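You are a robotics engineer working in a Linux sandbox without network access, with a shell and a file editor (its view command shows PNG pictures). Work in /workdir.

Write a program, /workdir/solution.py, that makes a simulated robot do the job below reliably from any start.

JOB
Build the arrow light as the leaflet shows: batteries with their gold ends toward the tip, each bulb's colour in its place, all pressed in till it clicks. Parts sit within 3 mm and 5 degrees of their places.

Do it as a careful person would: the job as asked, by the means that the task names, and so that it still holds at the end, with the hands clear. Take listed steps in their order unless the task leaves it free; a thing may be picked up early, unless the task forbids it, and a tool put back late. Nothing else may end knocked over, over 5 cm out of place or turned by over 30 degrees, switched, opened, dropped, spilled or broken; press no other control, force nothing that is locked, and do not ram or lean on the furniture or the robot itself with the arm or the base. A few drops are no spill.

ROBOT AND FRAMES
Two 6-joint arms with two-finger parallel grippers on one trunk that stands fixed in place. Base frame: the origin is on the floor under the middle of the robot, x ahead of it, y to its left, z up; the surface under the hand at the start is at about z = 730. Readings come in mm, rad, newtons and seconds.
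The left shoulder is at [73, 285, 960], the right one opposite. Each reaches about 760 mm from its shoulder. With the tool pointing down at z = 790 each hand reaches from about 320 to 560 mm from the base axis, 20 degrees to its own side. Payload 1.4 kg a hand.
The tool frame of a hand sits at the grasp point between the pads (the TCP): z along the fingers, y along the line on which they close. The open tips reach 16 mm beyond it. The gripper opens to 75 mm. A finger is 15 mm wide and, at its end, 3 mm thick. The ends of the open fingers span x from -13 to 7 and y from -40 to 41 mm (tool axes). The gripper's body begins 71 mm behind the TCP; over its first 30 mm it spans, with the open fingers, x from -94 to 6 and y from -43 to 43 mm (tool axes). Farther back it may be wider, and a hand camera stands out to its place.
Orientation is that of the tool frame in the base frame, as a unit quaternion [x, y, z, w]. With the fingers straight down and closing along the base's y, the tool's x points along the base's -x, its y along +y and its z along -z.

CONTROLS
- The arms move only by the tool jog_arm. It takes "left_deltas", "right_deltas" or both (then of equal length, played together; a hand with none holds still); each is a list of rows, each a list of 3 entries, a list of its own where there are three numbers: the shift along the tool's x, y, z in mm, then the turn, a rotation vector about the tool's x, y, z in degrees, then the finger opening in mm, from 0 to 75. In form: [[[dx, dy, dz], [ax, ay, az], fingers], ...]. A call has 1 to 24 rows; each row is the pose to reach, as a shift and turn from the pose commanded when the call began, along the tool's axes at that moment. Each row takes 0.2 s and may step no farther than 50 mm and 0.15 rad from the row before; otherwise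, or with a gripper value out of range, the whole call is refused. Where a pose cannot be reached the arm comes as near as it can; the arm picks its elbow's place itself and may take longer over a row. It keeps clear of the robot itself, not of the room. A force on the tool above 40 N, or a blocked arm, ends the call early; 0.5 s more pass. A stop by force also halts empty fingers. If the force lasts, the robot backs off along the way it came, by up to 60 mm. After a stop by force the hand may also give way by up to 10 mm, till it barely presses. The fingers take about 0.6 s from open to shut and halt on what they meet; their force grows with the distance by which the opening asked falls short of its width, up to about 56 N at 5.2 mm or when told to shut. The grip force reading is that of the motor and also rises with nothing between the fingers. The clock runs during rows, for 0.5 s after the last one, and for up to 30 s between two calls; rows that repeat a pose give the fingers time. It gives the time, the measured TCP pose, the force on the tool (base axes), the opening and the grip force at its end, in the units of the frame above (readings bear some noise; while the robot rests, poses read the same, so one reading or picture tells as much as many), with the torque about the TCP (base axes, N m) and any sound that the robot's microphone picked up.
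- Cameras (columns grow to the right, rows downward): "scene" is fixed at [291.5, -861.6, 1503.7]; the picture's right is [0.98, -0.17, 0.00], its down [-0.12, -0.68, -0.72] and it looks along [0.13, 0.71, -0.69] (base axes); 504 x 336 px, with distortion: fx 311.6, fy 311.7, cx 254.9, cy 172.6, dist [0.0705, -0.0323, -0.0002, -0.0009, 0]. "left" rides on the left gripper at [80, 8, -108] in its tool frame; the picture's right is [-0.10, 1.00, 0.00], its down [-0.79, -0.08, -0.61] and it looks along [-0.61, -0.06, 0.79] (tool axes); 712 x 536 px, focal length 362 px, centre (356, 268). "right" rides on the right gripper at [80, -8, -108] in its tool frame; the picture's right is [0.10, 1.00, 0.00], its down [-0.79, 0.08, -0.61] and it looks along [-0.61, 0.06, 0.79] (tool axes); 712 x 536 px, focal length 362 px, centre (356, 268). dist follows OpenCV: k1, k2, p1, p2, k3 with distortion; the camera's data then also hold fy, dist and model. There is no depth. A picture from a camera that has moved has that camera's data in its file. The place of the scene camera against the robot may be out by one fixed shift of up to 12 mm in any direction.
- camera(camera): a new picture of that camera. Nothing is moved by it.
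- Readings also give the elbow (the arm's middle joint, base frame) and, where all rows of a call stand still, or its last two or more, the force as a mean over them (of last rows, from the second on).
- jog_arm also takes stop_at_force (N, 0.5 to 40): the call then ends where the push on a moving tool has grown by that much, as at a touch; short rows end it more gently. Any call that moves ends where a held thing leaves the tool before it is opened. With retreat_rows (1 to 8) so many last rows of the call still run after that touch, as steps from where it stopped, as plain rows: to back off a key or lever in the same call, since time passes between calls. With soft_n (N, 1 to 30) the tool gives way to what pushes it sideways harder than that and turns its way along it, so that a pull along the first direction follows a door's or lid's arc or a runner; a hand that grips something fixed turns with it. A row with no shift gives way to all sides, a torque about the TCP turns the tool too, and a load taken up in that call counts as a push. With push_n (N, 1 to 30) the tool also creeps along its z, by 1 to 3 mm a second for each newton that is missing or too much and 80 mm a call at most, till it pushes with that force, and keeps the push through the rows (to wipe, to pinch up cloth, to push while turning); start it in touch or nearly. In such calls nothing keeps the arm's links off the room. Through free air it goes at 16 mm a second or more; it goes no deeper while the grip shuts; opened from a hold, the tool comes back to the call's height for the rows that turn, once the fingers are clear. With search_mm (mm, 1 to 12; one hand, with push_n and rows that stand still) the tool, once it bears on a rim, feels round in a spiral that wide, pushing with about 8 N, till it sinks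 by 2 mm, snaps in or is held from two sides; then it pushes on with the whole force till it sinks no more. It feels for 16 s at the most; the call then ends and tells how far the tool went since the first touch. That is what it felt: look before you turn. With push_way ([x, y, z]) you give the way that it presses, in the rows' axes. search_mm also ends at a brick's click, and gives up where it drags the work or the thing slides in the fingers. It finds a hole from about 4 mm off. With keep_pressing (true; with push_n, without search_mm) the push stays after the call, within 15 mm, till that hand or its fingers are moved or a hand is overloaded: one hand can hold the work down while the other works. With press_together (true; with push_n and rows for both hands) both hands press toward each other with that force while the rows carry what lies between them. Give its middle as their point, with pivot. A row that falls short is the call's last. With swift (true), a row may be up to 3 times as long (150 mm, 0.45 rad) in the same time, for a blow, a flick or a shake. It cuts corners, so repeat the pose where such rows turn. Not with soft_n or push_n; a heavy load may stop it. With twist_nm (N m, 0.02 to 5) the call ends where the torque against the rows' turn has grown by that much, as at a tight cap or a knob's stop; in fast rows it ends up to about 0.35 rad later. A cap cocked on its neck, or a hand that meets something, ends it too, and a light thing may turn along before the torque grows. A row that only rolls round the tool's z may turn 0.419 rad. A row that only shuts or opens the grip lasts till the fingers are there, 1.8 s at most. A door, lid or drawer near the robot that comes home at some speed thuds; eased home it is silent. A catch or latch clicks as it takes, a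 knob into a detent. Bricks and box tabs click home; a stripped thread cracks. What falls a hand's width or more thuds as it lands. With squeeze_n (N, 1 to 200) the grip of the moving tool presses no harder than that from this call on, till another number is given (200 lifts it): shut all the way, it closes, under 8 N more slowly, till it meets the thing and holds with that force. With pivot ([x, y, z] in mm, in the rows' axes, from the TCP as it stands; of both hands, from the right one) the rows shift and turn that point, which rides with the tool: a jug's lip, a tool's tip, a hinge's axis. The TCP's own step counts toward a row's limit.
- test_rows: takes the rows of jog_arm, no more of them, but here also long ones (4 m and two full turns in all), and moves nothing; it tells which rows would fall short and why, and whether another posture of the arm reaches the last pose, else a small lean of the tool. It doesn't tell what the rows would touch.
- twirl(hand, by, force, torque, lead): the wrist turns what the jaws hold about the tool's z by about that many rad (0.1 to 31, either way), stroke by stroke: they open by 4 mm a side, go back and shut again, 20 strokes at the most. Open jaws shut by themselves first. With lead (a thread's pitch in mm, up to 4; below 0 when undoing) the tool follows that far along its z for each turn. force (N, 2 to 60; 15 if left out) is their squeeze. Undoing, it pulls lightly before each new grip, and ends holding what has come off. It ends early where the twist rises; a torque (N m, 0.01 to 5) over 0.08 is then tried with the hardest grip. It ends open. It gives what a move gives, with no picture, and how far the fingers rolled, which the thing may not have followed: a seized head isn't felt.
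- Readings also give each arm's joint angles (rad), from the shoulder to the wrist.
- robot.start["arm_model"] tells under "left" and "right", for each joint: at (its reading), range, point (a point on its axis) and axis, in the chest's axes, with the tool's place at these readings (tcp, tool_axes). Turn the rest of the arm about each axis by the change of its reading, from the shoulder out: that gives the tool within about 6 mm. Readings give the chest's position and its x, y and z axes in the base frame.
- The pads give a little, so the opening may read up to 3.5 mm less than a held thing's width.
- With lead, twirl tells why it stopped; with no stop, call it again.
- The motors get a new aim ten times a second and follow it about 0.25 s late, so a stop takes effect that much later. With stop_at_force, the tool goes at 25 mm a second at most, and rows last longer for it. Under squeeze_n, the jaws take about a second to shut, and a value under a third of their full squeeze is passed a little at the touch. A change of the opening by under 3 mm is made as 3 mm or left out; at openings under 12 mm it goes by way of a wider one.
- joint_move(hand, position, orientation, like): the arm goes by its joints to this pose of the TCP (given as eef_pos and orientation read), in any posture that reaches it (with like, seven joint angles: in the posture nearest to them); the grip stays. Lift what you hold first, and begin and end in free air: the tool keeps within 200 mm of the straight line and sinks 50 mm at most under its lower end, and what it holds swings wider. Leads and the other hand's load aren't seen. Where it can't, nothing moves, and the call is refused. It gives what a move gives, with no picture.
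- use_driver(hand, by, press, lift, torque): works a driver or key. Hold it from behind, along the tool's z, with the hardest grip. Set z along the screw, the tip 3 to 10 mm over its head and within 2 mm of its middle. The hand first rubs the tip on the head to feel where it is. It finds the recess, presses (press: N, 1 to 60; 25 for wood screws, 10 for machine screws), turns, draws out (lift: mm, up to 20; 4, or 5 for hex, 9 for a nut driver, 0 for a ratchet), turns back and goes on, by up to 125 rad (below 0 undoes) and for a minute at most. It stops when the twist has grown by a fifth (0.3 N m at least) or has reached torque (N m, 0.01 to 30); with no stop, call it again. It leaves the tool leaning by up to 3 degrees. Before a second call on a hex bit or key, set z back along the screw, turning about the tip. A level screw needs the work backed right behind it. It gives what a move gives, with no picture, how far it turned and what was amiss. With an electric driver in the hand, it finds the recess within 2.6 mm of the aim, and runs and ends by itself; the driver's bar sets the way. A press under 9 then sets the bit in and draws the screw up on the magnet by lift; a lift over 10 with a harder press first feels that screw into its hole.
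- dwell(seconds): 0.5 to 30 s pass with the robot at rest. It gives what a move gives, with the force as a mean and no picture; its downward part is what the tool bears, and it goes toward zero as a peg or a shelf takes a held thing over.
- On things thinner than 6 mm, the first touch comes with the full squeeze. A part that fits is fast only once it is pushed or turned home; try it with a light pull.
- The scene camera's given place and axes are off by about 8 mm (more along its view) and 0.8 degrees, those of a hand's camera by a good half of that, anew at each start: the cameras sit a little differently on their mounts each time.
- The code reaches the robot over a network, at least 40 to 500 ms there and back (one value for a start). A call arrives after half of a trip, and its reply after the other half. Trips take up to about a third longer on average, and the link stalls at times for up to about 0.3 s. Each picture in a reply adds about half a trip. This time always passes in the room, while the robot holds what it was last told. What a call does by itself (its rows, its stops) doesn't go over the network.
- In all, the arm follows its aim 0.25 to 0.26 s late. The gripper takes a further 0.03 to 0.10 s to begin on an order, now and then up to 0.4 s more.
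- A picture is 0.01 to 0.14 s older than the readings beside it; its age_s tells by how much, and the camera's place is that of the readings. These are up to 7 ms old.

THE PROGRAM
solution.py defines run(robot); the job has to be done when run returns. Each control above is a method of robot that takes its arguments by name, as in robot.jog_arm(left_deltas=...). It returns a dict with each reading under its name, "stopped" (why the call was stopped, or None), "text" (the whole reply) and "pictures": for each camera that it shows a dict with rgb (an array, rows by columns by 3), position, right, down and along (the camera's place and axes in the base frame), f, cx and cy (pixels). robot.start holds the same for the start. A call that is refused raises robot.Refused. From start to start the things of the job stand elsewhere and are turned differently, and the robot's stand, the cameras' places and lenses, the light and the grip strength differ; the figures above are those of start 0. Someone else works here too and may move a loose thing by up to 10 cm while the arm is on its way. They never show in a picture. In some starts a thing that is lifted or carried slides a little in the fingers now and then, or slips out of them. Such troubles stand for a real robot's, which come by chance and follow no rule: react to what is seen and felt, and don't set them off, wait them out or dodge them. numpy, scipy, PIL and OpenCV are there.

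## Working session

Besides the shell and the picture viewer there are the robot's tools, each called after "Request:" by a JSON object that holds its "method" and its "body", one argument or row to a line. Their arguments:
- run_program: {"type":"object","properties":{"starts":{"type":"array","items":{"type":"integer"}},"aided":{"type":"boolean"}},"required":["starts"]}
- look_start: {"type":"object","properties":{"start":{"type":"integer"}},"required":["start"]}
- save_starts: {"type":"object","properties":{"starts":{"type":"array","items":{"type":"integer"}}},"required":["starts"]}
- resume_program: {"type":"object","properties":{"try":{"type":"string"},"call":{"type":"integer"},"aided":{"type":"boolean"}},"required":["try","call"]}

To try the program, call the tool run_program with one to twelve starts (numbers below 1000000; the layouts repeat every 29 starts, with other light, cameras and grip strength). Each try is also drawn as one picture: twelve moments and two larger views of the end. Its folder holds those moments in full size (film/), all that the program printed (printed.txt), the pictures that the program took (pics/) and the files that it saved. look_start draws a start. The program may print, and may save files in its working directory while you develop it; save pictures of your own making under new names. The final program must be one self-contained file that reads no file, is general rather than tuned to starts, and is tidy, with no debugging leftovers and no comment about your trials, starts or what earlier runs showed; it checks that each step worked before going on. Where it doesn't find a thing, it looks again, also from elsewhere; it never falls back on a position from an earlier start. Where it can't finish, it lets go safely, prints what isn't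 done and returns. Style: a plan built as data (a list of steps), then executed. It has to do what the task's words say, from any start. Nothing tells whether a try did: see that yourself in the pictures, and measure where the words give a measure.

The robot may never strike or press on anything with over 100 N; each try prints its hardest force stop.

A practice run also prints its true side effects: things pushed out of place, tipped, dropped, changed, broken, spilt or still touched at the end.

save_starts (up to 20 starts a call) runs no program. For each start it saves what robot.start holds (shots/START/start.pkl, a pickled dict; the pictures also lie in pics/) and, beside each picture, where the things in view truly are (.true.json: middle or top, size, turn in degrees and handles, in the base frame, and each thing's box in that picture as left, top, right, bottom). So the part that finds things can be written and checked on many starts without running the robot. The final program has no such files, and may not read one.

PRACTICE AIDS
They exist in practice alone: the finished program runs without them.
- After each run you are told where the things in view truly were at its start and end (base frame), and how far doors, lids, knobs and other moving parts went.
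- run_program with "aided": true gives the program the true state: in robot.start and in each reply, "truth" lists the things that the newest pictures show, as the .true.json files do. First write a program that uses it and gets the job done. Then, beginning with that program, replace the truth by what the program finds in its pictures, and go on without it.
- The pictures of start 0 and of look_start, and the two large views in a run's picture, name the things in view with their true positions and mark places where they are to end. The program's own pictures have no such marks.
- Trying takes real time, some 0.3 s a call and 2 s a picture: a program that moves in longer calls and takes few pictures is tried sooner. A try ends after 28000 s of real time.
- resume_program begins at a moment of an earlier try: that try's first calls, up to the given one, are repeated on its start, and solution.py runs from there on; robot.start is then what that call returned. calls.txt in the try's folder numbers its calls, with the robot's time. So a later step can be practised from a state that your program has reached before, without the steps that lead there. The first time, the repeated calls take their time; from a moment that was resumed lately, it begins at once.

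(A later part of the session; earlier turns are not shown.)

View /workdir/v/a.png

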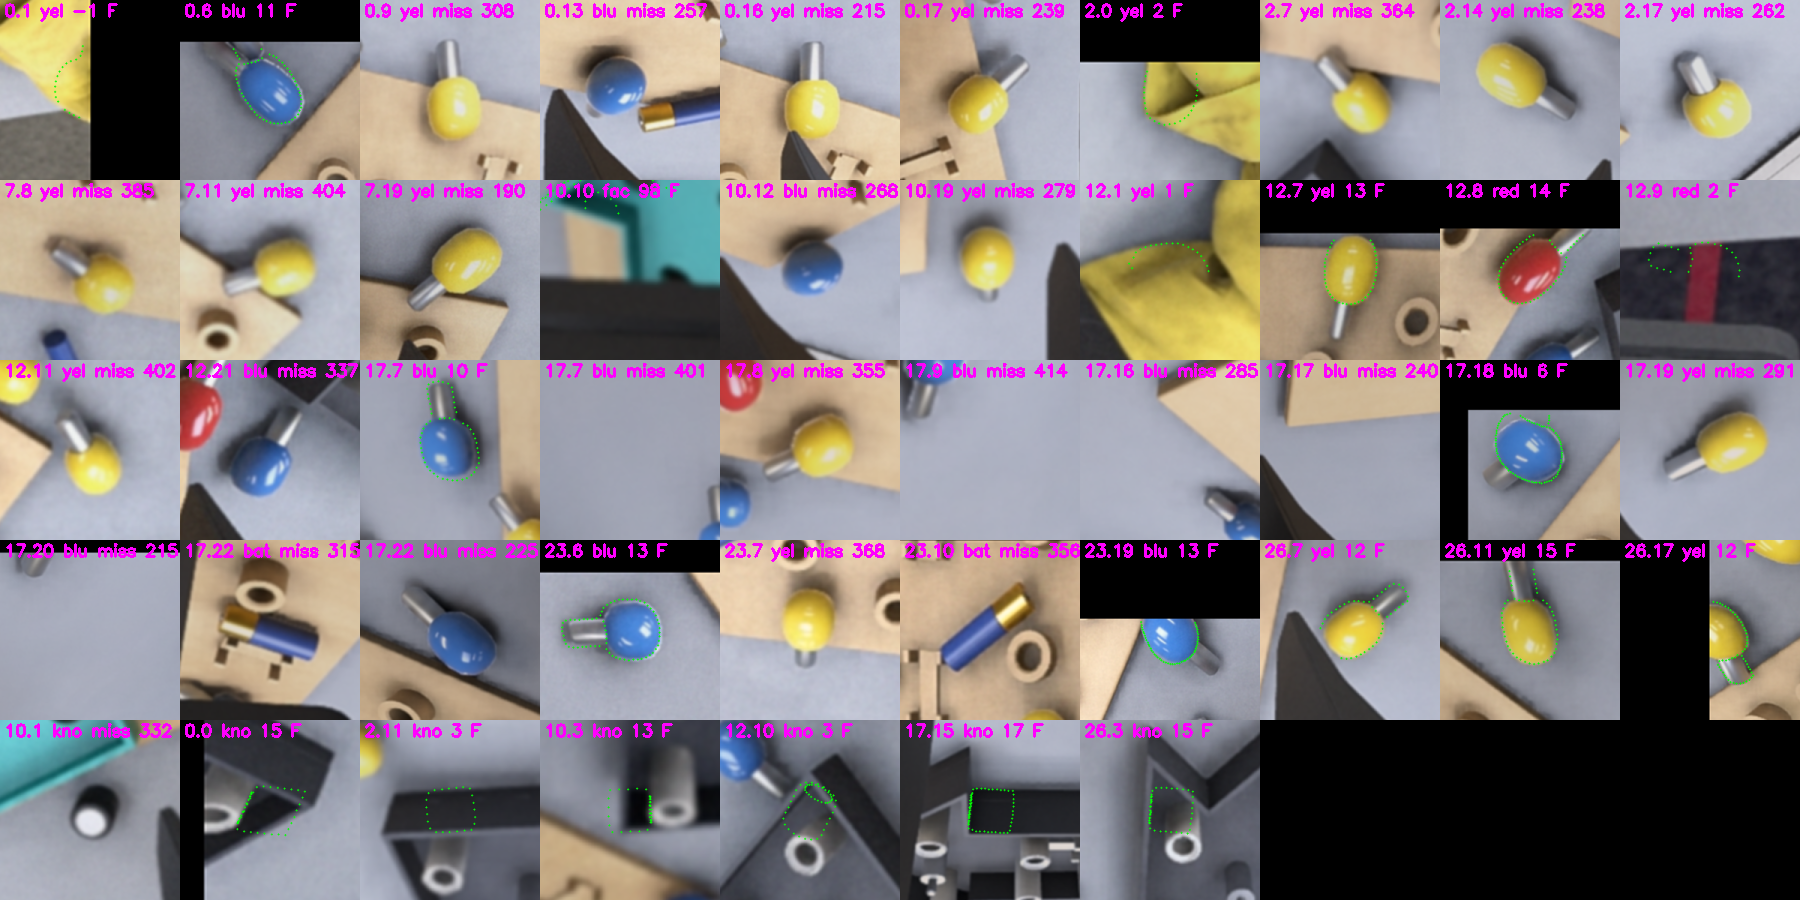

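```bash
cd /workdir && ls && wc -l src/*.py && cat b.sh && cat src/kin.py src/vis.py
```

```text
__pycache__
an1.py
an2.py
b.sh
ba0.py
ba1.py
ba2.py
bad.pkl
cal0.pkl
cal0.py
cal1.py
cal2.py
cal9.pkl
dv.py
ex.py
exp1.py
exp2.py
exp3.py
exp4.py
exp5.py
exp6.py
exp7.py
fing0.py
fing1.py
fing2.py
jl.py
lay.py
mk.py
pics
runs
shots
sight.pkl
solution.py
src
src_old3
start0
t0.py
t1.py
t2.py
t3.py
t4.py
t5.py
t6.py
t7.py
truth.py
up.py
v
   212 src/arm.py
   128 src/cal.py
    31 src/dev.py
   642 src/job.py
   136 src/kin.py
   236 src/parts.py
   153 src/plan.py
   157 src/see.py
   118 src/shapes.py
   295 src/vis.py
  2108 total
#!/bin/bash
cd /workdir; for f in kin vis shapes cal arm see parts plan job; do [ -f src/$f.py ] && { cat src/$f.py; echo; echo; }; done > solution.py
cat src/dev.py $@ >> solution.py; python3 -m py_compile solution.py
"""Builds the arrow light: case, batteries, face, knob, plaque and bulbs, in the leaflet's order.

Lengths are in mm. A pose is a 4x4 matrix in the base frame; many functions also take stacks of poses.
"""
import copy
import itertools
from collections import namedtuple

import cv2
import numpy as np
from scipy.spatial.transform import Rotation as Rot

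# ---------------------------------------------------------------- poses and kinematics

UP = np.array([0., 0, 1])
SIDE = {'left': 1, 'right': -1}
LIM = np.array([[-2.583, 3.019], [-1.536, 2.059], [0.035, 3.054], [-1.536, 1.536], [0.035, 3.107], [-2.059, 2.059]])


def unit(v):
    v = np.asarray(v, float)
    return v / np.maximum(np.linalg.norm(v, axis=-1, keepdims=True), 1e-9)


def rotm(v):
    return cv2.Rodrigues(np.asarray(v, float).reshape(3, 1))[0]


def about(axis, degrees):
    angle, i, j = np.radians(degrees), (axis + 1) % 3, (axis + 2) % 3
    R = np.zeros(np.shape(angle) + (3, 3))
    R[..., axis, axis], R[..., i, i], R[..., j, j] = 1, np.cos(angle), np.cos(angle)
    R[..., j, i], R[..., i, j] = np.sin(angle), -np.sin(angle)
    return R


def rx(degrees):
    return about(0, degrees)


def ry(degrees):
    return about(1, degrees)


def rz(degrees):
    return about(2, degrees)


def down(yaw=0, lean=0, roll=0):
    """The fingers point down and lean toward yaw; the camera is on the side away from yaw."""
    return rz(yaw) @ ry(180 - lean) @ rx(roll)


def onto(a, b):
    """The least turn that takes the direction a to b."""
    axis = np.cross(a, b)
    return rotm(unit(axis) * np.arctan2(np.linalg.norm(axis), np.dot(a, b)))


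def heading(v):
    return np.degrees(np.arctan2(v[1], v[0]))


def pose(R=np.eye(3), p=(0, 0, 0)):
    T = np.zeros((np.shape(R)[:-2] or np.shape(p)[:-1]) + (4, 4))
    T[..., :3, :3], T[..., :3, 3], T[..., 3, 3] = R, p, 1
    return T


def turn(R, v):
    return (R @ np.asarray(v, float)[..., None])[..., 0]


def inv(T):
    R = np.swapaxes(T[..., :3, :3], -1, -2)
    return pose(R, -turn(R, T[..., :3, 3]))


def apply(T, X):
    X = np.asarray(X, float) @ np.swapaxes(T[..., :3, :3], -1, -2)
    return X + (T[:3, 3] if T.ndim == 2 else T[..., None, :3, 3])


def raised(T, height):
    return pose(T[..., :3, :3], T[..., :3, 3] + height * UP)


def pinned(R, point, X):
    """The pose, turned by R, whose own point lies at X."""
    return pose(R, X - turn(R, point))


def nudge(T, x):
    """T after a small turn x[:3] and shift x[3:] in its own frame."""
    return T @ pose(rotm(x[:3]), x[3:])


def gap(T, U):
    """The small turn and shift in T's frame that lead from T to U."""
    D = inv(T) @ U
    return np.r_[Rot.from_matrix(D[:3, :3]).as_rotvec(), D[:3, 3]]


def combinations(*choices):
    """One array for each choice, together running through all their combinations."""
    return np.array(list(itertools.product(*choices)), float).T


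def fk(hand, q, jacobian=False):
    """The tool's pose at the joint angles q."""
    s = SIDE[hand]
    points = np.array([[x, 300. * s, z] for x, z in [(60, 919), (80, 960), (80, 1224), (20, 1469), (20, 1543), (20, 1543)]])
    axes = np.array([[0, 0, -s], [0, 1, 0], [0, 1, 0], [0, 1, 0], [-s, 0, 0], [0, 1, 0.]])
    R, p = np.eye(3), np.zeros(3)
    for point, axis, angle in zip(points, axes, q):
        point_now, axis_now = R @ point + p, R @ axis
        R = R @ rotm(axis * angle)
        p = point_now - R @ point
        point[:], axis[:] = point_now, axis_now
    T = pose(R, p) @ pose(rx(90 * s), [64, 133.7 * s, 1543])
    return (T, np.vstack([np.cross(axes, T[:3, 3] - points).T, axes.T])) if jacobian else T


def ik(hand, T):
    """The joint angles, elbow up, that put the tool at T."""
    s, upper, fore = SIDE[hand], 264., np.hypot(60, 245)
    wrist = T[..., :3, 3] - T[..., :3, :3] @ [44, 0, 166.3] - [60, 300 * s, 960]
    swing = np.arctan2(wrist[..., 1], wrist[..., 0])
    R = rz(-np.degrees(swing)) @ T[..., :3, :3]
    pitch, bend = np.arctan2(R[..., 0, 2], R[..., 2, 2]) % (2 * np.pi), np.arccos(np.clip(-s * R[..., 1, 2], -1, 1))
    out, high = np.hypot(wrist[..., 0], wrist[..., 1]) - 20 - 74 * np.sin(pitch), wrist[..., 2] - 74 * np.cos(pitch)
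    fold = np.arccos(np.clip((out ** 2 + high ** 2 - upper ** 2 - fore ** 2) / (2 * upper * fore), -1, 1))
    shoulder = np.arctan2(out, high) - np.arctan2(fore * np.sin(fold), upper + fore * np.cos(fold))
    elbow = fold + np.arctan2(60, 245)
    x = turn(rx(s * np.degrees(bend)) @ ry(-np.degrees(pitch)), R[..., 0])
    return np.stack([-s * swing, shoulder, elbow, pitch - shoulder - elbow, bend, np.arctan2(-x[..., 2], x[..., 0])], -1)
# ---------------------------------------------------------------- pictures and outline fitting

def ring(r, z, n=32, at=(0, 0)):
    a = (np.arange(n) + .5) * 2 * np.pi / n
    return np.c_[at[0] + r * np.cos(a), at[1] + r * np.sin(a), np.full(n, float(z))]


def inset(poly, d):
    """The counter-clockwise polygon with every side moved inward by d."""
    t = unit(np.roll(poly, -1, 0) - poly)
    n = np.c_[-t[:, 1], t[:, 0]]
    m = np.roll(n, 1, 0)
    return poly + d * (n + m) / (1 + (n * m).sum(1, keepdims=True))


def at_height(poly, z):
    return np.c_[poly, np.full(len(poly), float(z))]


class Shape:
    """Edge samples of a rigid thing, with the convex solids that may hide them.

    Each sample has a point, a tangent, a direction toward the side on which its colour channel is
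    the higher one (zero where that depends on the light) and the channel's number."""

    def __init__(self):
        self.rows = np.zeros((0, 10))
        self.planes, self.blocks = np.zeros((0, 14, 4)), []

    def line(self, a, b, side, channel, step=5.):
        a, b = np.array(a, float), np.array(b, float)
        n = max(1, int(round(np.linalg.norm(b - a) / step)))
        P = a + (b - a) * ((np.arange(n) + .5) / n)[:, None]
        self.rows = np.vstack([self.rows, np.c_[P, np.tile(np.r_[unit(b - a), side, channel], (n, 1))]])

    def outline(self, poly, z, inward, channel, step=5.):
        P = at_height(poly, z)
        for a, b in zip(P, np.roll(P, -1, 0)):
            self.line(a, b, inward * np.cross([0, 0, 1], unit(b - a)), channel, step)

    def circle(self, at, r, z, inward, channel, n=16):
        out = ring(1, 0, n)
        self.rows = np.vstack([self.rows, np.c_[ring(r, z, n, at), np.cross([0, 0, 1], out), -inward * out, np.full(n, channel)]])

    def prism(self, poly, z0, z1):
        t = unit(np.roll(poly, -1, 0) - poly)
        n = np.c_[t[:, 1], -t[:, 0], np.zeros(len(t))]
        planes = np.vstack([np.c_[n, (n[:, :2] * poly).sum(1)], [0, 0, -1, -z0]] + [[0, 0, 1, z1]] * (13 - len(t)))
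        self.planes = np.concatenate([self.planes, planes[None]])
        self.blocks.append(at_height(poly, z1))

    def post(self, at, r, z0, z1):
        self.prism(ring(r, 0, 12, at)[:, :2], z0, z1)

    def wall(self, poly, thick, z0, z1):
        inner = inset(poly, thick)
        for i in range(len(poly)):
            self.prism(np.array([poly[i - 1], poly[i], inner[i], inner[i - 1]]), z0, z1)

    def hidden(self, P, eye):
        """Which of the points are behind a solid, seen from eye (all in the thing's frame)."""
        if not len(self.planes) or not len(P):
            return np.zeros(len(P), bool)
        n, d = self.planes[..., :3], self.planes[..., 3] - .25
        rate = np.einsum('mkj,nj->nmk', n, P - eye)
        t = (d - n @ eye) / np.where(np.abs(rate) < 1e-9, 1e-9, rate)
        enter = np.where(rate <= -1e-9, t, -np.inf).max(2)
        leave = np.where(rate > -1e-9, t, np.inf).min(2)
        return ((enter < leave) & (enter < 1) & (leave > 0)).any(1)

    def samples(self, view, T):
        """Visible samples as (points, normals in the picture, signed flags, channels); T: thing to camera."""
        P, t, side, channel = self.rows[:, :3], self.rows[:, 3:6], self.rows[:, 6:9], self.rows[:, 9].astype(int)
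        px = view.pixels(apply(T, P))
        along = view.pixels(apply(T, P + .5 * t)) - px
        normal = unit(np.c_[-along[:, 1], along[:, 0]])
        sign = ((view.pixels(apply(T, P + .5 * side)) - px) * normal).sum(1)
        normal[sign < 0] *= -1
        ok = view.free(px) & (apply(T, P)[:, 2] > 40) & (np.linalg.norm(along, axis=1) > .1)
        ok[ok] = ~self.hidden(P[ok], inv(T)[:3, 3])
        return P[ok], normal[ok], np.abs(sign[ok]) > 1e-6, channel[ok]


class Slab:
    """The silhouette of an upright slab with that outline."""

    def __init__(self, outline, height):
        self.outline, self.height = outline, height

    def samples(self, view, T):
        shape, eye = Shape(), inv(T)[:3, 3]
        shape.wall(self.outline, 3, 0, self.height)
        for a, b in zip(self.outline, np.roll(self.outline, -1, 0)):
            inward = np.cross([0, 0, 1], unit([*(b - a), 0]))
            z = self.height * ((eye[:2] - a) @ inward[:2] > 0)
            shape.line((*a, z), (*b, z), inward, GREY, 8.)
        return shape.samples(view, T)


GREY, TEAL, RED, YELLOW, BLUE, ANY = range(6)
TABLE_COLOUR = np.array([163., 167, 181])
COLOURS = {  # ranges of hue, saturation and value
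    'red': (340, 375, .5, 1, 40, 999), 'yellow': (43, 68, .5, 1, 50, 999), 'blue': (195, 222, .45, 1, 40, 999),
    'navy': (222, 250, .4, 1, 25, 999), 'gold': (25, 48, .64, 1, 40, 999), 'teal': (150, 197, .2, 1, 25, 999),
    'pink': (335, 375, .2, 1, 60, 999), 'wood': (20, 48, .13, .6, 90, 999), 'dark': (0, 360, 0, .5, 0, 85), 'dim': (0, 360, 0, .5, 0, 122),
    'white': (0, 360, 0, .06, 140, 999)}


class View:
    """One picture, balanced so that the table has its usual colour."""

    def __init__(self, picture, white):
        self.f, self.centre = picture['f'], np.array([picture['cx'], picture['cy']]) - .5
        self.mask = np.ones(picture['rgb'].shape[:2], bool)
        self.im = cv2.GaussianBlur(picture['rgb'].astype(np.float32), (0, 0), .7) * np.float32(TABLE_COLOUR / white)
        self.camera, self.tool, self.classes = np.eye(4), np.eye(4), None

    def colour(self, name):
        """Where the picture shows that colour."""
        if self.classes is None:
            h, s, v = cv2.cvtColor(self.im, cv2.COLOR_RGB2HSV).transpose(2, 0, 1)
            self.classes = {name: ((h - h0) % 360 <= h1 - h0) & (s >= s0) & (s <= s1) & (v >= v0) & (v <= v1)
                            for name, (h0, h1, s0, s1, v0, v1) in COLOURS.items()}
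        return self.classes[name] & self.mask

    def without(self, things):
        """The view with those things, given as (blocks, pose), left out."""
        covered, rest = np.zeros(self.mask.shape, np.uint8), copy.copy(self)
        for X in (apply(inv(self.camera) @ T, block) for blocks, T in things for block in blocks):
            if X[:, 2].min() > 20:
                cv2.fillConvexPoly(covered, cv2.convexHull(np.round(np.clip(self.pixels(X), -2000, 2000)).astype(np.int32)), 1)
        rest.mask = self.mask & (cv2.dilate(covered, np.ones((7, 7), np.uint8)) == 0)
        return rest

    def from_tool(self, mount, opening):
        """The view with the tool's frame in place of the base's."""
        view = copy.copy(self)
        view.camera, view.mask = mount, finger_mask(self, mount, opening, 3)
        return view

    def distance(self, X):
        return np.linalg.norm(X - self.camera[:3, 3])

    def sees(self, X):
        """The pixels of points of the base frame."""
        return self.pixels(apply(inv(self.camera), X))

    def on_level(self, px, z):
        """Where the pixels' rays meet the level z."""
        way = self.rays(px) @ self.camera[:3, :3].T
        return self.camera[:3, 3] + way * (z - self.camera[2, 3]) / np.minimum(way[..., 2:], -1e-3)

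    def pixels(self, X):
        return X[..., :2] / np.maximum(X[..., 2:], 1.) * self.f + self.centre

    def rays(self, px):
        px = np.asarray(px, float)
        return np.concatenate([(px - self.centre) / self.f, np.ones(px.shape[:-1] + (1,))], -1)

    def free(self, px):
        h, w = self.mask.shape
        i = np.round(np.clip(px, -1, 9999)).astype(int)
        ok = (i[:, 0] > 3) & (i[:, 1] > 3) & (i[:, 0] < w - 4) & (i[:, 1] < h - 4)
        ok[ok] = self.mask[i[ok, 1], i[ok, 0]]
        return ok

    def edges(self, px, normal, signed, channel, reach):
        """Offsets (pixels along the normals) and strengths of the best edges near px."""
        s = np.arange(-reach - 1, reach + 1.01, .5)
        tangent = np.c_[-normal[:, 1], normal[:, 0]]
        strip = 0
        for k in (-1., 0., 1.):
            at = ((px + k * tangent)[:, None] + s[None, :, None] * normal[:, None]).astype(np.float32)
            strip = strip + cv2.remap(self.im, at[..., 0], at[..., 1], cv2.INTER_LINEAR, borderMode=cv2.BORDER_REPLICATE) / 3
        slope = strip[:, 2:] - strip[:, :-2]
        mix = np.array([[.33, .34, .33], [-1, .7, .3], [1, -.6, -.4], [.4, .6, -1], [-.8, -.2, 1], [0, 0, 0]])
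        g = np.einsum('nsc,nc->ns', slope, mix[channel])
        g = np.where(signed[:, None], g, np.abs(g))
        g = np.where((channel == ANY)[:, None], np.linalg.norm(slope, axis=2) / 1.5, g)
        mid, s = g[:, 1:-1], s[2:-2]
        peak = (mid >= g[:, :-2]) & (mid > g[:, 2:]) & (mid > 2.5)
        score = np.where(peak, np.minimum(np.abs(mid), 40) ** .5 * np.exp(-.5 * (s / (.8 * reach)) ** 2), 0)
        k, i = score.argmax(1), np.arange(len(px))
        a, b, c = g[i, k], g[i, k + 1], g[i, k + 2]
        return s[k] + .25 * (a - c) / np.minimum(a - 2 * b + c, -1e-6), np.where(score[i, k] > 0, b, 0)


def edge_equations(view, shape, T, reach):
    """Normal equations for nudging T (thing to camera) onto the picture's edges, and each sample's hit."""
    P, normal, signed, channel = shape.samples(view, T)
    if len(P) < 4:
        return np.zeros((6, 6)), np.zeros(6), np.zeros(0, bool)
    X = apply(T, P)
    off, strength = view.edges(view.pixels(X), normal, signed, channel, reach)
    grad = np.c_[normal, -(normal * X[:, :2]).sum(1) / X[:, 2]] * (view.f / X[:, 2:]) @ T[:3, :3]
    J = np.c_[np.cross(P, grad), grad]
    w = np.minimum(strength / 12, 1) / (1 + (off / (.3 * reach)) ** 2) ** 2
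    return (J.T * w) @ J, (J.T * w) @ off, (strength > 0) & (np.abs(off) < 1.2)


def fit(sights, shape, T, doubt, reaches=(8, 8, 5, 5, 3, 3, 2, 2)):
    """Fits a thing's pose to the edges in sights, a list of (view, pose of its camera).

    doubt is the inverse covariance of the first guess T. Gives the pose, the share and the number of
    samples that lie on edges, and what the pictures alone say as an inverse covariance."""
    first = T
    for reach in reaches:
        parts = [edge_equations(view, shape, inv(C) @ T, reach) for view, C in sights]
        H, g = sum(p[0] for p in parts), sum(p[1] for p in parts)
        T = nudge(T, np.linalg.solve(H + doubt, 1.3 * g + doubt @ gap(T, first)))
    hits = np.concatenate([p[2] for p in parts])
    return T, hits.mean() if len(hits) else 0., int(hits.sum()), H


def spread(turn, shift):
    """Inverse covariance from the spreads of the turn (degrees) and of the shift (mm)."""
    return np.diag(np.r_[np.radians(turn) * np.ones(3), shift * np.ones(3)] ** -2.)


def outer_spread(T, turns, shifts):
    """The same for a thing at T, with the spreads given about and along the axes of T's outer frame."""
    R = np.kron(np.eye(2), T[:3, :3])
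    return R.T @ spread(turns, shifts) @ R


def lathe(profile, n=32):
    return np.vstack([ring(r, z, n) for r, z in profile])


class Body:
    """A thing that is seen by its silhouette: one or two convex parts as (points, channel, sign).

    sign tells whether the channel is higher (1) or lower (-1) inside; the second part lies below
    the level z = split and the first above it."""

    def __init__(self, parts, split=0., edges=None):
        self.parts, self.split, self.edges = parts, split, edges
        self.blocks = [part[0] for part in parts]

    def hulls(self, view, T):
        out = []
        for P, _, _ in self.parts:
            px = view.pixels(apply(T, P))
            order = cv2.convexHull(px.astype(np.float32), returnPoints=False)[:, 0]
            out.append((P[order], px[order]))
        return out

    def samples(self, view, T):
        hulls, out = self.hulls(view, T), []
        front = int(inv(T)[2, 3] < self.split)
        for k, ((P, px), (_, channel, sign)) in enumerate(zip(hulls, self.parts)):
            step = np.roll(px, -1, 0) - px
            lengths = np.maximum(np.linalg.norm(step, axis=1), 1e-9)
            ends = np.cumsum(lengths)
            s = np.linspace(0, ends[-1], int(np.clip(ends[-1] / 3, 12, 120)), endpoint=False)
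            i = np.minimum(np.searchsorted(ends, s), len(P) - 1)
            Q = P[i] + (1 - (ends[i] - s) / lengths[i])[:, None] * (np.roll(P, -1, 0)[i] - P[i])
            at, inward = view.pixels(apply(T, Q)), unit(np.c_[-step[i, 1], step[i, 0]])
            ok, channels, signs = view.free(at), np.full(len(Q), channel), np.full(len(Q), sign)
            if len(hulls) > 1:
                depth = depth_inside(hulls[1 - k][1], at)
                over = (depth > 1.5) & (k == front)
                ok &= over | (depth < -1.5)
                channels[over], signs[over] = (channel, sign) if k == 0 else (self.parts[0][1], -self.parts[0][2])
            out.append((Q[ok], (inward * np.where(signs < 0, -1, 1)[:, None])[ok], signs[ok] != 0, channels[ok]))
        if self.edges is not None:
            out.append(self.edges.samples(view, T))
        return tuple(np.concatenate(column) for column in zip(*out))

    def patch(self, view, T):
        """Where the picture should show each part."""
        image = np.zeros(view.mask.shape, np.uint8)
        layers = list(enumerate(self.hulls(view, T), 1))
        for k, (_, px) in layers[::1 if inv(T)[2, 3] < self.split else -1]:
            cv2.fillConvexPoly(image, np.round(np.clip(px, -2000, 2000) * 8).astype(np.int32), k, shift=3)
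        return image


def evidence(sights, shape, T, reach=2):
    """For each visible edge sample, how well an edge in the picture bears it out (0 to 1), and its point."""
    found = []
    for view, C in sights:
        P, normal, signed, channel = shape.samples(view, inv(C) @ T)
        if len(P):
            off, strength = view.edges(view.pixels(apply(inv(C) @ T, P)), normal, signed, channel, reach)
            found.append(np.c_[np.minimum(strength / 14, 1) * np.exp(-(off / reach) ** 2), P])
    found = np.vstack(found) if found else np.zeros((0, 4))
    return found[:, 0], found[:, 1:]


def depth_inside(hull, px):
    """How far the pixels are inside a convex polygon (below zero outside)."""
    step = unit(np.roll(hull, -1, 0) - hull)
    inward = np.c_[-step[:, 1], step[:, 0]]
    return (px @ inward.T - (hull * inward).sum(1)).min(1)
```

```bash
cd /workdir && cat src/shapes.py src/cal.py src/arm.py
```

```text
# ---------------------------------------------------------------- the kit (mm; x toward the arrow's tip)

ARROW = np.array([[-142.5, -55], [27.5, -55], [27.5, -100], [142.5, 0], [27.5, 100], [27.5, 55], [-142.5, 55]])
SOCKETS = [(u, v) for u in (-114.5, -64.5, -14.5) for v in (33, -33)] + [(49.5, 52), (49.5, -52), (105.5, 0)]
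CRADLES = [(-93.5, 0), (-35.5, 0)]
SHAFT = (52.5, 0)
PEGS = [(-99.5, 0), (-29.5, 0)]
HOLDERS = [(-110 + 55 * i, -80) for i in range(5)] + [(-82.5 + 55 * i, -28) for i in range(4)]
CASE_RIM, SOCKET_TOP, FACE_PLATE, FACE_RIM, BOARD_TOP, HOLDER_TOP = 34., 42., 4., 18., 9., 23.6


def oblong(at, half_x, half_y):
    return np.array(at) + np.array([[-1, -1], [1, -1], [1, 1], [-1, 1]]) * [half_x, half_y]


def add_sockets(shape):
    for at in SOCKETS:
        shape.circle(at, 6., SOCKET_TOP - .55, -1, GREY)
        shape.circle(at, 9.55, SOCKET_TOP, 1, GREY)
        shape.post(at, 9.5, 0, SOCKET_TOP - .6)


def add_face(shape, z):
    shape.wall(ARROW, 3, z, z + FACE_RIM)
    shape.prism(ARROW[[0, 1, 5, 6]], z, z + FACE_PLATE)
    shape.prism(ARROW[2:5], z, z + FACE_PLATE)
    shape.outline(ARROW, z + FACE_RIM, 1, TEAL)
    shape.outline(inset(ARROW, 3), z + FACE_RIM, -1, GREY)
    shape.outline(ARROW, z, 1, TEAL)


def case_shape():
    shape = Shape()
    shape.wall(ARROW, 3, 0, CASE_RIM)
    shape.outline(ARROW, CASE_RIM, 0, GREY)
    shape.outline(inset(ARROW, 3), CASE_RIM, -1, GREY)
    shape.outline(ARROW, .8, -1, GREY)
    add_sockets(shape)
    shape.circle(SHAFT, 8, 38.3, 1, GREY)
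    shape.post(SHAFT, 8, 0, 38)
    shape.blocks += [ring(3, 48, 8, SHAFT), at_height(ARROW[[0, 1, 5, 6]], 10)]
    shape.blocks += [at_height(oblong((u + du, dv), 3, 1.5), 21.4) for u, _ in CRADLES for du in (-13, 13) for dv in (-9.2, 9.2)]
    return shape


def face_shape():
    shape = Shape()
    add_face(shape, 0)
    for at in SOCKETS:
        shape.circle(at, 10.1, FACE_PLATE, -1, TEAL)
    shape.circle(SHAFT, 8.55, FACE_PLATE, -1, TEAL)
    return shape


def closed_shape():
    shape = Shape()
    add_face(shape, CASE_RIM)
    shape.wall(ARROW, 3, 0, CASE_RIM)
    shape.outline(ARROW, .8, -1, GREY)
    add_sockets(shape)
    return shape


def board_shape():
    shape = Shape()
    shape.outline(oblong((0, 0), 145, 110), BOARD_TOP, 1, YELLOW, 7.)
    for at in HOLDERS:
        shape.circle(at, 6.3, HOLDER_TOP, -1, GREY)
        shape.circle(at, 10.9, HOLDER_TOP, 0, GREY)
        shape.post(at, 10.9, 0, HOLDER_TOP - .2)
    shape.blocks += [at_height(oblong((0, 0), 145, 110), BOARD_TOP)] + [ring(3.5, 16, 8, (u, 30)) for u in (50, 120)]
    shape.blocks += [at_height(oblong((u, 30), 16, 11), 20) for u in (-100, -25)]
    return shape


GLOBE = [(5.6, -14), (8.1, -12.9), (10.3, -11), (12, -7.4), (12.75, -4), (12.85, 0), (12.65, 4), (11.8, 7.4),
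         (10.1, 10.2), (7.9, 12.3), (5, 13.7), (.5, 14.5)]
STEM = [(4.4, -32.5), (5.6, -31.3), (5.6, -14)]
BATTERY = [(7, -25), (7, 24)]
KNOB = [(10.55, -10), (10.55, 7), (9.7, 9.6)]
LETTERS = [(-34.5, -7.5, -34.5, 7.5, 1.6), (-21.9, -7.5, -18, 3, 1.55), (-10.4, -7.5, -14.2, 3, 1.55), (-5.05, -7.5, -5.05, 7.5, 1.6),
           (5.6, -7.5, 1.9, -1.8, 1.55), (9, 6.55, 21, 6.55, 1.25), (15.1, -7.5, 15.1, 5, 1.6), (29.4, -7.5, 29.4, -1.5, 1.6),
           (27.7, 2, 24.3, 7.3, 1.5), (31.1, 2, 34.5, 7.3, 1.5), (-32.5, 6.55, -27.5, 6.55, 1.25), (-3, 6.55, 2, 6.55, 1.25)]


def plaque_shape():
    shape = Shape()
    for s in (-1, 1):
        shape.line((-47, 14 * s, 7), (47, 14 * s, 7), (0, 0, 0), ANY, 4.)
        shape.line((52 * s, -9, 7), (52 * s, 9, 7), (0, 0, 0), ANY, 2.)
        for x0, y0, x1, y1, half in LETTERS:
            side = s * np.cross([0, 0, 1], unit([x1 - x0, y1 - y0, 0]))
            shape.line((x0, y0, 7) - half * side, (x1, y1, 7) - half * side, side, RED, 2.)
    shape.blocks = [np.vstack([at_height(oblong((x, 0), 13, 14), z) for z in (-7, 7)]) for x in (-39, -13, 13, 39)]
    return shape


def knob_shape():
    top = Shape()
    top.circle((0, 0), 7.3, 10, 0, GREY, 24)
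    top.post((0, 0), 9.7, -10, 9.9)
    return Body([(lathe(KNOB), GREY, -1)], edges=top)


COLOUR_CHANNEL = {'red': RED, 'yellow': YELLOW, 'blue': BLUE}
SHAPES = {'battery': Body([(lathe([(7, 10), BATTERY[1]]), YELLOW, 1), (lathe([BATTERY[0], (7, 10)]), BLUE, 1)], 10),
          'face': face_shape(), 'plaque': plaque_shape(), 'knob': knob_shape(),
          **{kind: Body([(lathe(GLOBE), channel, 1), (lathe(STEM), ANY, 0)], -14) for kind, channel in COLOUR_CHANNEL.items()}}
GLOBES = {kind: Body([(lathe(GLOBE), channel, 1)]) for kind, channel in COLOUR_CHANNEL.items()}
FACE_BOARD = [at_height(oblong((0, 0), 155, 115), BOARD_TOP), at_height(oblong((0, 0), 125, 50), 21)]
CASE_FOOT = at_height(np.vstack([a + np.outer(np.linspace(0, 1, 14), b - a) * size + a * (size - 1)
                                 for a, b in zip(ARROW, np.roll(ARROW, -1, 0)) for size in (1, .66, .33)]), 3)
ROUND = ('battery', 'knob', *COLOUR_CHANNEL)
LYING = {'battery': pose(ry(90), (0, 0, 7)), 'plaque': pose(p=(0, 0, 7)), 'knob': pose(p=(0, 0, 10)),
         **{kind: pose(ry(75), (0, 0, 12.9)) for kind in COLOUR_CHANNEL}}
FEET = {'battery': [(0, 0, z) for z in (0, -12, 12, -23, 23)], 'knob': [(0, 0, 0)],
        'plaque': [(0, 0, 0)] + [(x, y, 0) for x in (-48, -24, 0, 24, 48) for y in (-11, 11)],
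        **{kind: [(0, 0, z) for z in (0, -18, -24, -30)] for kind in COLOUR_CHANNEL}}
# ---------------------------------------------------------------- self-calibration

TABLE = 730.
MOUNT = {'left': pose(rotm(np.radians([-28.45, -31.35, 91.75])), [79.4, 7.9, -108.2]),
         'right': pose(rotm(np.radians([-30.56, -27.71, 81.07])), [79.7, -7.9, -106.8])}
FINGER_BACK = [(6.3, 15.5), (-4.5, 15.5), (-9.9, 10), (-14.3, 5), (-18.3, 0), (-23.5, -8), (-28.5, -18), (-31.8, -28), (-36, -40)]
FINGER_THICK = [(2.85, 14), (4.4, 5), (6.1, -5), (7.5, -12), (10.6, -20), (13.9, -28), (17.5, -36)]


def finger_shape(opening):
    shape = Shape()
    for s in (-1, 1):
        y = s * opening / 2
        for a, b in zip(FINGER_BACK[:6], FINGER_BACK[1:]):
            shape.line((a[0], y, a[1]), (b[0], y, b[1]), (0, -s, 0), GREY, 1.5)
        for a, b in zip(FINGER_THICK[:5], FINGER_THICK[1:]):
            shape.line((6.3, y + s * a[0], a[1]), (6.3, y + s * b[0], b[1]), (0, s, 0), GREY, 1.5)
        shape.line((6.3, y + s * .6, 15.1), (6.3, y + s * 2.2, 15.1), (0, 0, 1), GREY, .4)
    return shape


def finger_mask(view, mount, opening, margin):
    """True where the picture is free of the gripper."""
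    mask = np.ones(view.mask.shape, np.uint8)
    polygons = [[(8, y, -60) for y in (-75, 75)] + [(8, y, -104) for y in (75, -75)]]
    for s in (-1, 1):
        y = s * opening / 2
        outer = [(6.3, y + s * t, z) for t, z in [(2.5, 15.5)] + FINGER_THICK + [(26, -50), (30, -62)]]
        polygons.append(outer + [(-45, y, -62)] + [(x, y, z) for x, z in FINGER_BACK[::-1]])
        polygons.append(outer + [(6.3, y, -62), (6.3, y, 15.5)])
    for polygon in polygons:
        cv2.fillPoly(mask, [np.round(view.pixels(apply(inv(mount), polygon))).astype(np.int32)], 0)
    mask[470:] = 0
    return cv2.erode(mask, cv2.getStructuringElement(cv2.MORPH_ELLIPSE, (2 * margin + 1,) * 2)) > 0


class Calibration:
    """A Kalman filter over each arm's errors and the places of the large flat things.

    An arm has fixed joint offsets, a slack that renews itself as the arm travels, an error of its
    camera's mount and a shift of its base. A thing has a turn about the vertical and a place."""

    SLACK = np.radians([.28, .21, .28, .42, .35, .35])
    SIZE = 51

    def __init__(self):
        self.at = {'left': 0, 'right': 21, 'case': 42, 'face': 45, 'board': 48}
        arm = np.r_[np.radians([.7, .7, .7, 3., 1.5, 2.5]), self.SLACK, np.radians([.35] * 3), 3.5, 3.5, 6., 2.5, 2., 2.]
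        self.x, self.P = np.zeros(self.SIZE), np.diag(np.r_[arm, arm, np.ones(9)] ** 2)
        self.lever = {hand: fk(hand, ik(hand, pose(down(), [400, 300 * s, 800])), True)[1][:3] for hand, s in SIDE.items()}
        self.height, self.last = {}, {}

    def errors(self, hand, x=None):
        return (self.x if x is None else x)[self.at[hand]:self.at[hand] + 21]

    def offset(self, hand, x=None):
        return self.errors(hand, x)[:6] + self.errors(hand, x)[6:12]

    def shift(self, hand, x=None):
        """The readings are about right in place for a hand straight ahead, whatever the offsets."""
        return pose(np.eye(3), self.errors(hand, x)[18:] - self.lever[hand] @ self.errors(hand, x)[:6])

    def mount(self, hand, x=None):
        return nudge(MOUNT[hand], self.errors(hand, x)[12:18])

    def tool(self, hand, q, x=None):
        return self.shift(hand, x) @ fk(hand, q + self.offset(hand, x))

    def camera(self, hand, q, x=None):
        return self.tool(hand, q, x) @ self.mount(hand, x)

    def thing(self, name, x=None):
        x, i = self.x if x is None else x, self.at[name]
        return pose(rotm([0, 0, x[i]]), [x[i + 1], x[i + 2], self.height[name]])

    def place(self, name, T, turn=10., shift=30.):
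        """Starts a thing's estimate anew."""
        s = slice(self.at[name], self.at[name] + 3)
        self.height[name] = T[2, 3]
        self.x[s] = np.arctan2(T[1, 0], T[0, 0]), T[0, 3], T[1, 3]
        self.P[s], self.P[:, s] = 0, 0
        self.P[s, s] = np.diag([np.radians(turn), shift, shift]) ** 2

    def loosen(self, name, turn, shift):
        """Allows that the thing was nudged."""
        s = slice(self.at[name], self.at[name] + 3)
        self.P[s, s] += np.diag([np.radians(turn), shift, shift]) ** 2

    def travel(self, hand, q):
        s = slice(self.at[hand] + 6, self.at[hand] + 12)
        keep = .95 * np.exp(-np.linalg.norm(q - self.last.get(hand, q)) / .7)
        self.last[hand] = q
        self.x[s] *= keep
        self.P[s] *= keep
        self.P[:, s] *= keep
        self.P[s, s] += np.diag(self.SLACK ** 2) * (1 - keep ** 2)

    def linear(self, model, hand, name, x):
        T, J = model(x), np.zeros((6, self.SIZE))
        used = list(range(self.at[hand], self.at[hand] + 21)) + (list(range(self.at[name], self.at[name] + 3)) if name else [])
        for i in used:
            J[:, i] = gap(T, model(x + 1e-5 * np.eye(self.SIZE)[i])) / 1e-5
        return T, J

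    def learn(self, model, hand, name, seen, told, gate=np.inf):
        """Takes in that model(x) was seen as seen, with the inverse covariance told."""
        noise = np.linalg.inv(told + spread(30, 200)) * 4 + np.linalg.inv(spread(.03, .1))
        x = self.x
        for _ in range(3):
            T, J = self.linear(model, hand, name, x)
            miss = gap(T, seen) + J @ (x - self.x)
            S = J @ self.P @ J.T + noise
            gain = np.linalg.solve(S, J @ self.P).T
            x = self.x + gain @ miss
        surprise = miss @ np.linalg.solve(S, miss)
        if surprise > gate:
            return False
        self.x, self.P = x, self.P - gain @ S @ gain.T
        self.P = (self.P + self.P.T) / 2
        return True

    def sighting(self, hand, q, name):
        return lambda x: inv(self.camera(hand, q, x)) @ self.thing(name, x)

    def doubt(self, hand, q, T, turn, shift):
        """The inverse covariance with which a camera expects a thing that lies flat somewhere near T."""
        J = self.linear(lambda x: inv(self.camera(hand, q, x)) @ T, hand, None, self.x)[1]
        return np.linalg.inv(J @ self.P @ J.T + np.linalg.inv(spread([.1, .1, turn], [shift, shift, .3])))
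# ---------------------------------------------------------------- moving an arm

STIFFNESS = np.array([80., 80, 80, 10, 10, 10])
LAG = np.array([8., 20, 15, 22, 17, 14]) / 1000
HAND = np.array([(x, s * y, z) for s in (-1, 1) for x, y, z in
                 [(0, 24, 16), (-96, 50, -68), (10, 66, -66), (-96, 60, -190), (78, 32, -80), (114, 32, -108), (100, 32, -140)]])
CLEAR = TABLE + 90
STAND_FRONT, STAND_UNDER, STAND_TOP, LEAFLET = 182., 815., 925., 680.
REST = {'left': pose(down(40), [230, 470, 960]), 'right': pose(down(-40), [230, -470, 960])}


class Failed(Exception):
    """A move or a step did not work out."""


def camera_pose(picture):
    axes = np.array([picture['right'], picture['down'], picture['along']]).T
    return pose(Rot.from_matrix(axes).as_matrix(), picture['position'])


def in_room(T, floor=TABLE - 20):
    """Whether the hand is above floor, off the robot's stand and short of the leaflet."""
    x, y, z = np.moveaxis(apply(T, HAND), -1, 0)
    return ((z > floor) & ((x > STAND_FRONT) | (z > STAND_TOP)) & ((x < LEAFLET) | (y < -200))).all(-1)


class Arm:
    """Drives one soft arm by joint angles, leading each joint by the lag that friction causes."""

    def __init__(self, robot, hand, calibration):
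        self.robot, self.hand, self.cal = robot, hand, calibration
        self.opening, self.aim, self.sure, self.clicks = 75., None, False, 0
        self.bear()
        self.take(robot.start)
        self.bracket = inv(fk(hand, self.q)) @ camera_pose(robot.start['pictures'][hand])

    def bear(self, points=(), weight=0., centre=(0, 0, 0)):
        """Notes what the hand carries, in the tool's frame."""
        self.bulk, self.burden = np.vstack([HAND, *points]), (weight, centre)

    def take(self, reply):
        self.reply = reply
        self.clicks += 'snap' in str(reply.get('heard'))
        read = pose(Rot.from_quat(reply[self.hand + '_orientation']).as_matrix(), reply[self.hand + '_eef_pos'])
        self.q = ik(self.hand, read)
        self.width, self.force = reply[self.hand + '_gripper_width'], np.array(reply[self.hand + '_ft_force'])

    def picture(self):
        """Takes a picture; its camera's place is also the freshest reading of the joints."""
        picture = self.robot.camera(camera=self.hand)['pictures'][self.hand]
        self.q = ik(self.hand, camera_pose(picture) @ inv(self.bracket))
        return picture, self.q, self.width

    def at(self, q):
        return self.cal.tool(self.hand, q)

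    @property
    def pose(self):
        return self.at(self.q)

    def joints(self, T):
        """The joint readings that put the tool at T."""
        return ik(self.hand, inv(self.cal.shift(self.hand)) @ T) - self.cal.offset(self.hand)

    def margin(self, T):
        """How far the joints are from their limits, and the elbow from straight, with the tool at T."""
        q = self.joints(T)
        return np.minimum(np.minimum(q - LIM[:, 0], LIM[:, 1] - q).min(-1), q[..., 2] - .45)

    def sync(self, q=None):
        """Tells the arm an absolute aim, from which later rows count."""
        q = np.clip(self.q if q is None else q, LIM[:, 0] + .06, LIM[:, 1] - .06)
        T = fk(self.hand, q)
        try:
            self.take(self.robot.joint_move(hand=self.hand, position=T[:3, 3].tolist(), like=np.insert(q, 2, 0).tolist(),
                                            orientation=Rot.from_matrix(T[:3, :3]).as_quat().tolist()))
        except self.robot.Refused:
            self.aim = self.q if self.aim is None else self.aim
            return False
        self.aim, self.sure = (self.q, False) if self.reply['stopped'] else (q, True)
        return self.sure

    def jog(self, steps, **options):
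        """Sends rows of turns and shifts; gives why the arm did not get to their end, or None."""
        rows = [[s[3:].tolist(), np.degrees(s[:3]).tolist(), float(self.opening)] for s in steps]
        try:
            self.take(self.robot.jog_arm(**{self.hand + '_deltas': rows}, **options))
        except self.robot.Refused as refusal:
            return str(refusal)
        return self.reply['stopped'] or ('out of reach' if 'out of reach' in self.reply['text'] else None)

    def play(self, aims):
        """Goes through the joint aims; gives why the arm did not get to their end, or None."""
        path, last = [], self.aim
        for q in aims:
            q = np.clip(q, LIM[:, 0] + .055, LIM[:, 1] - .055)
            step = gap(fk(self.hand, last), fk(self.hand, q))
            n = int(max(np.linalg.norm(step[:3]) / .135, np.linalg.norm(step[3:]) / 44)) + 1
            path += [last + (q - last) * (i + 1) / n for i in range(n)]
            last = q
        while path:
            part, path = path[:24], path[24:]
            trouble = self.jog([gap(fk(self.hand, self.aim), fk(self.hand, q)) for q in part])
            if trouble:
                self.aim, self.sure = self.q, False
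                return trouble
            self.aim = part[-1]
        return None

    def follow(self, path, hold=1):
        """Follows joint angles, each joint led in the way that it moves."""
        aims, last, way = [], self.q, np.zeros(6)
        for q in path:
            way = np.where(np.abs(q - last) > 4e-4, np.sign(q - last), way)
            aims.append(q + LAG * way + self.sag(q))
            last = q
        return self.play(aims + aims[-1:] * hold)

    def line(self, start, end, step):
        """Joint angles along the straight way between two poses of the tool."""
        d = gap(start, end)
        n = int(max(np.linalg.norm(d[3:]), np.linalg.norm(d[:3]) * 220) / step) + 1
        way = np.array([nudge(start, d * (i + 1) / n) for i in range(n)])
        if self.margin(way).min() < -.1:
            raise Failed('out of reach')
        return list(self.joints(way))

    def move(self, T, step=20.):
        """Goes straight to T, step mm a row."""
        trouble = self.follow(self.line(self.pose, T, step), 2)
        if trouble:
            raise Failed(trouble)

    def above(self, q):
        """q, or the joint angles nearby at which the hand and its load clear all things."""
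        T = self.at(q)
        x, _, z = apply(T, self.bulk).T
        lack = (np.interp(x, [STAND_FRONT - 22, STAND_FRONT], [STAND_TOP, CLEAR]) - z).max()
        if lack <= 0:
            return q
        inward = unit([60 - T[0, 3], 300 * SIDE[self.hand] - T[1, 3], 0])
        choices = pose(T[:3, :3], T[:3, 3] + lack * UP + np.outer([0, 10, 20, 40, 60], inward))
        return self.joints(choices[np.minimum(self.margin(choices), .03).argmax()])

    def travel(self, T):
        """Goes up, across and down to T."""
        if self.margin(T) < .02:
            raise Failed('out of reach')
        if not self.sure:
            if self.aim is not None:
                self.play([self.above(self.q)])
            self.sync()
        goal = self.joints(T)
        a, b = self.above(self.q), self.above(goal)
        n = int(max(np.abs(b - a) / [.085, .1, .1, .12, .12, .12])) + 1
        rise = [] if a is self.q else self.line(self.pose, self.at(a), 25)
        fall = [] if b is goal else self.line(self.at(b), T, 20)
        trouble = self.follow(rise + [self.above(a + (b - a) * (i + 1) / n) for i in range(n)] + fall)
        if trouble == 'out of reach' and self.sync(b):
            trouble = self.follow(self.line(self.pose, T, 20))
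        if trouble:
            raise Failed(trouble)
        self.sync(self.aim)

    def grip(self, opening):
        self.opening = opening
        self.play([self.aim] * 4)

    def load(self, force, point, q):
        """The lead of the joints that pushes down with force at a point of the tool."""
        T, J = fk(self.hand, q + self.cal.offset(self.hand), True)
        return J.T @ np.r_[-UP, np.cross(T[:3, :3] @ point, -UP)] * force / 1000 / STIFFNESS

    def sag(self, q):
        """The lead that bears what the hand carries."""
        return -self.load(*self.burden, q)

    def press(self, T, point, force):
        """Presses down with a point of the tool, on the vertical through the pose T."""
        T = raised(T, self.pose[2, 3] - T[2, 3])
        q, lower = self.joints(T), self.joints(raised(T, -2))
        return self.play([q + self.load(force, point, q) + self.sag(q) + .8 * LAG * np.sign(lower - q)] * 3)

    def push(self, force, **search):
        """Lets the robot's own force control push down, and feel round for a hole if so told."""
        way = fk(self.hand, self.q + self.cal.offset(self.hand))[:3, :3].T @ -UP
        self.jog(np.zeros((3, 6)), push_n=force, push_way=way.tolist(), **search)
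        self.aim, self.sure = self.q, False

    def ease(self):
        """Stops pressing."""
        if self.sure:
            self.play([self.q + self.sag(self.q)] * 2)
        else:
            self.sync(self.q + self.sag(self.q))

    def viewpoint(self, target, distance, spin=None, unlike=None):
        """A tool pose from which the camera sees target ahead of the fingers.

        spin is the wanted turn of the hand, unlike a direction of view from which to keep away."""
        target = np.asarray(target, float)
        lean, roll, twist, far = combinations((-10, 0, 10, 20, 30, 40, 50), (-15, 0, 15), range(-90, 91, 30), (1, 1.25, 1.6))
        R = rz(heading(target[:2] - [60, 300 * SIDE[self.hand]])) @ ry(-lean) @ rx(roll) @ down(twist)
        sight = ry(-19)[:, 2]
        T = pinned(R, self.cal.mount(self.hand)[:3, 3] + np.outer(far * distance, sight), target)
        cost = 3 * np.arccos(-(R @ sight)[:, 2]) ** 2 + 4 * (far - 1) + .25 * np.abs(self.joints(T) - self.q).max(1)
        cost += 0 if spin is None else np.abs(twist - spin) / 30
        cost += 0 if unlike is None else 8 * np.maximum(0, .5 - np.arccos(np.minimum(1, R @ sight @ unlike)))
        cost[(self.margin(T) < .16) | ~in_room(T) | (apply(T, self.bulk)[..., 2].min(1) < CLEAR - 5)] = np.inf
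        if np.isinf(cost.min()):
            raise Failed('no place to look from')
        return T[cost.argmin()]
```

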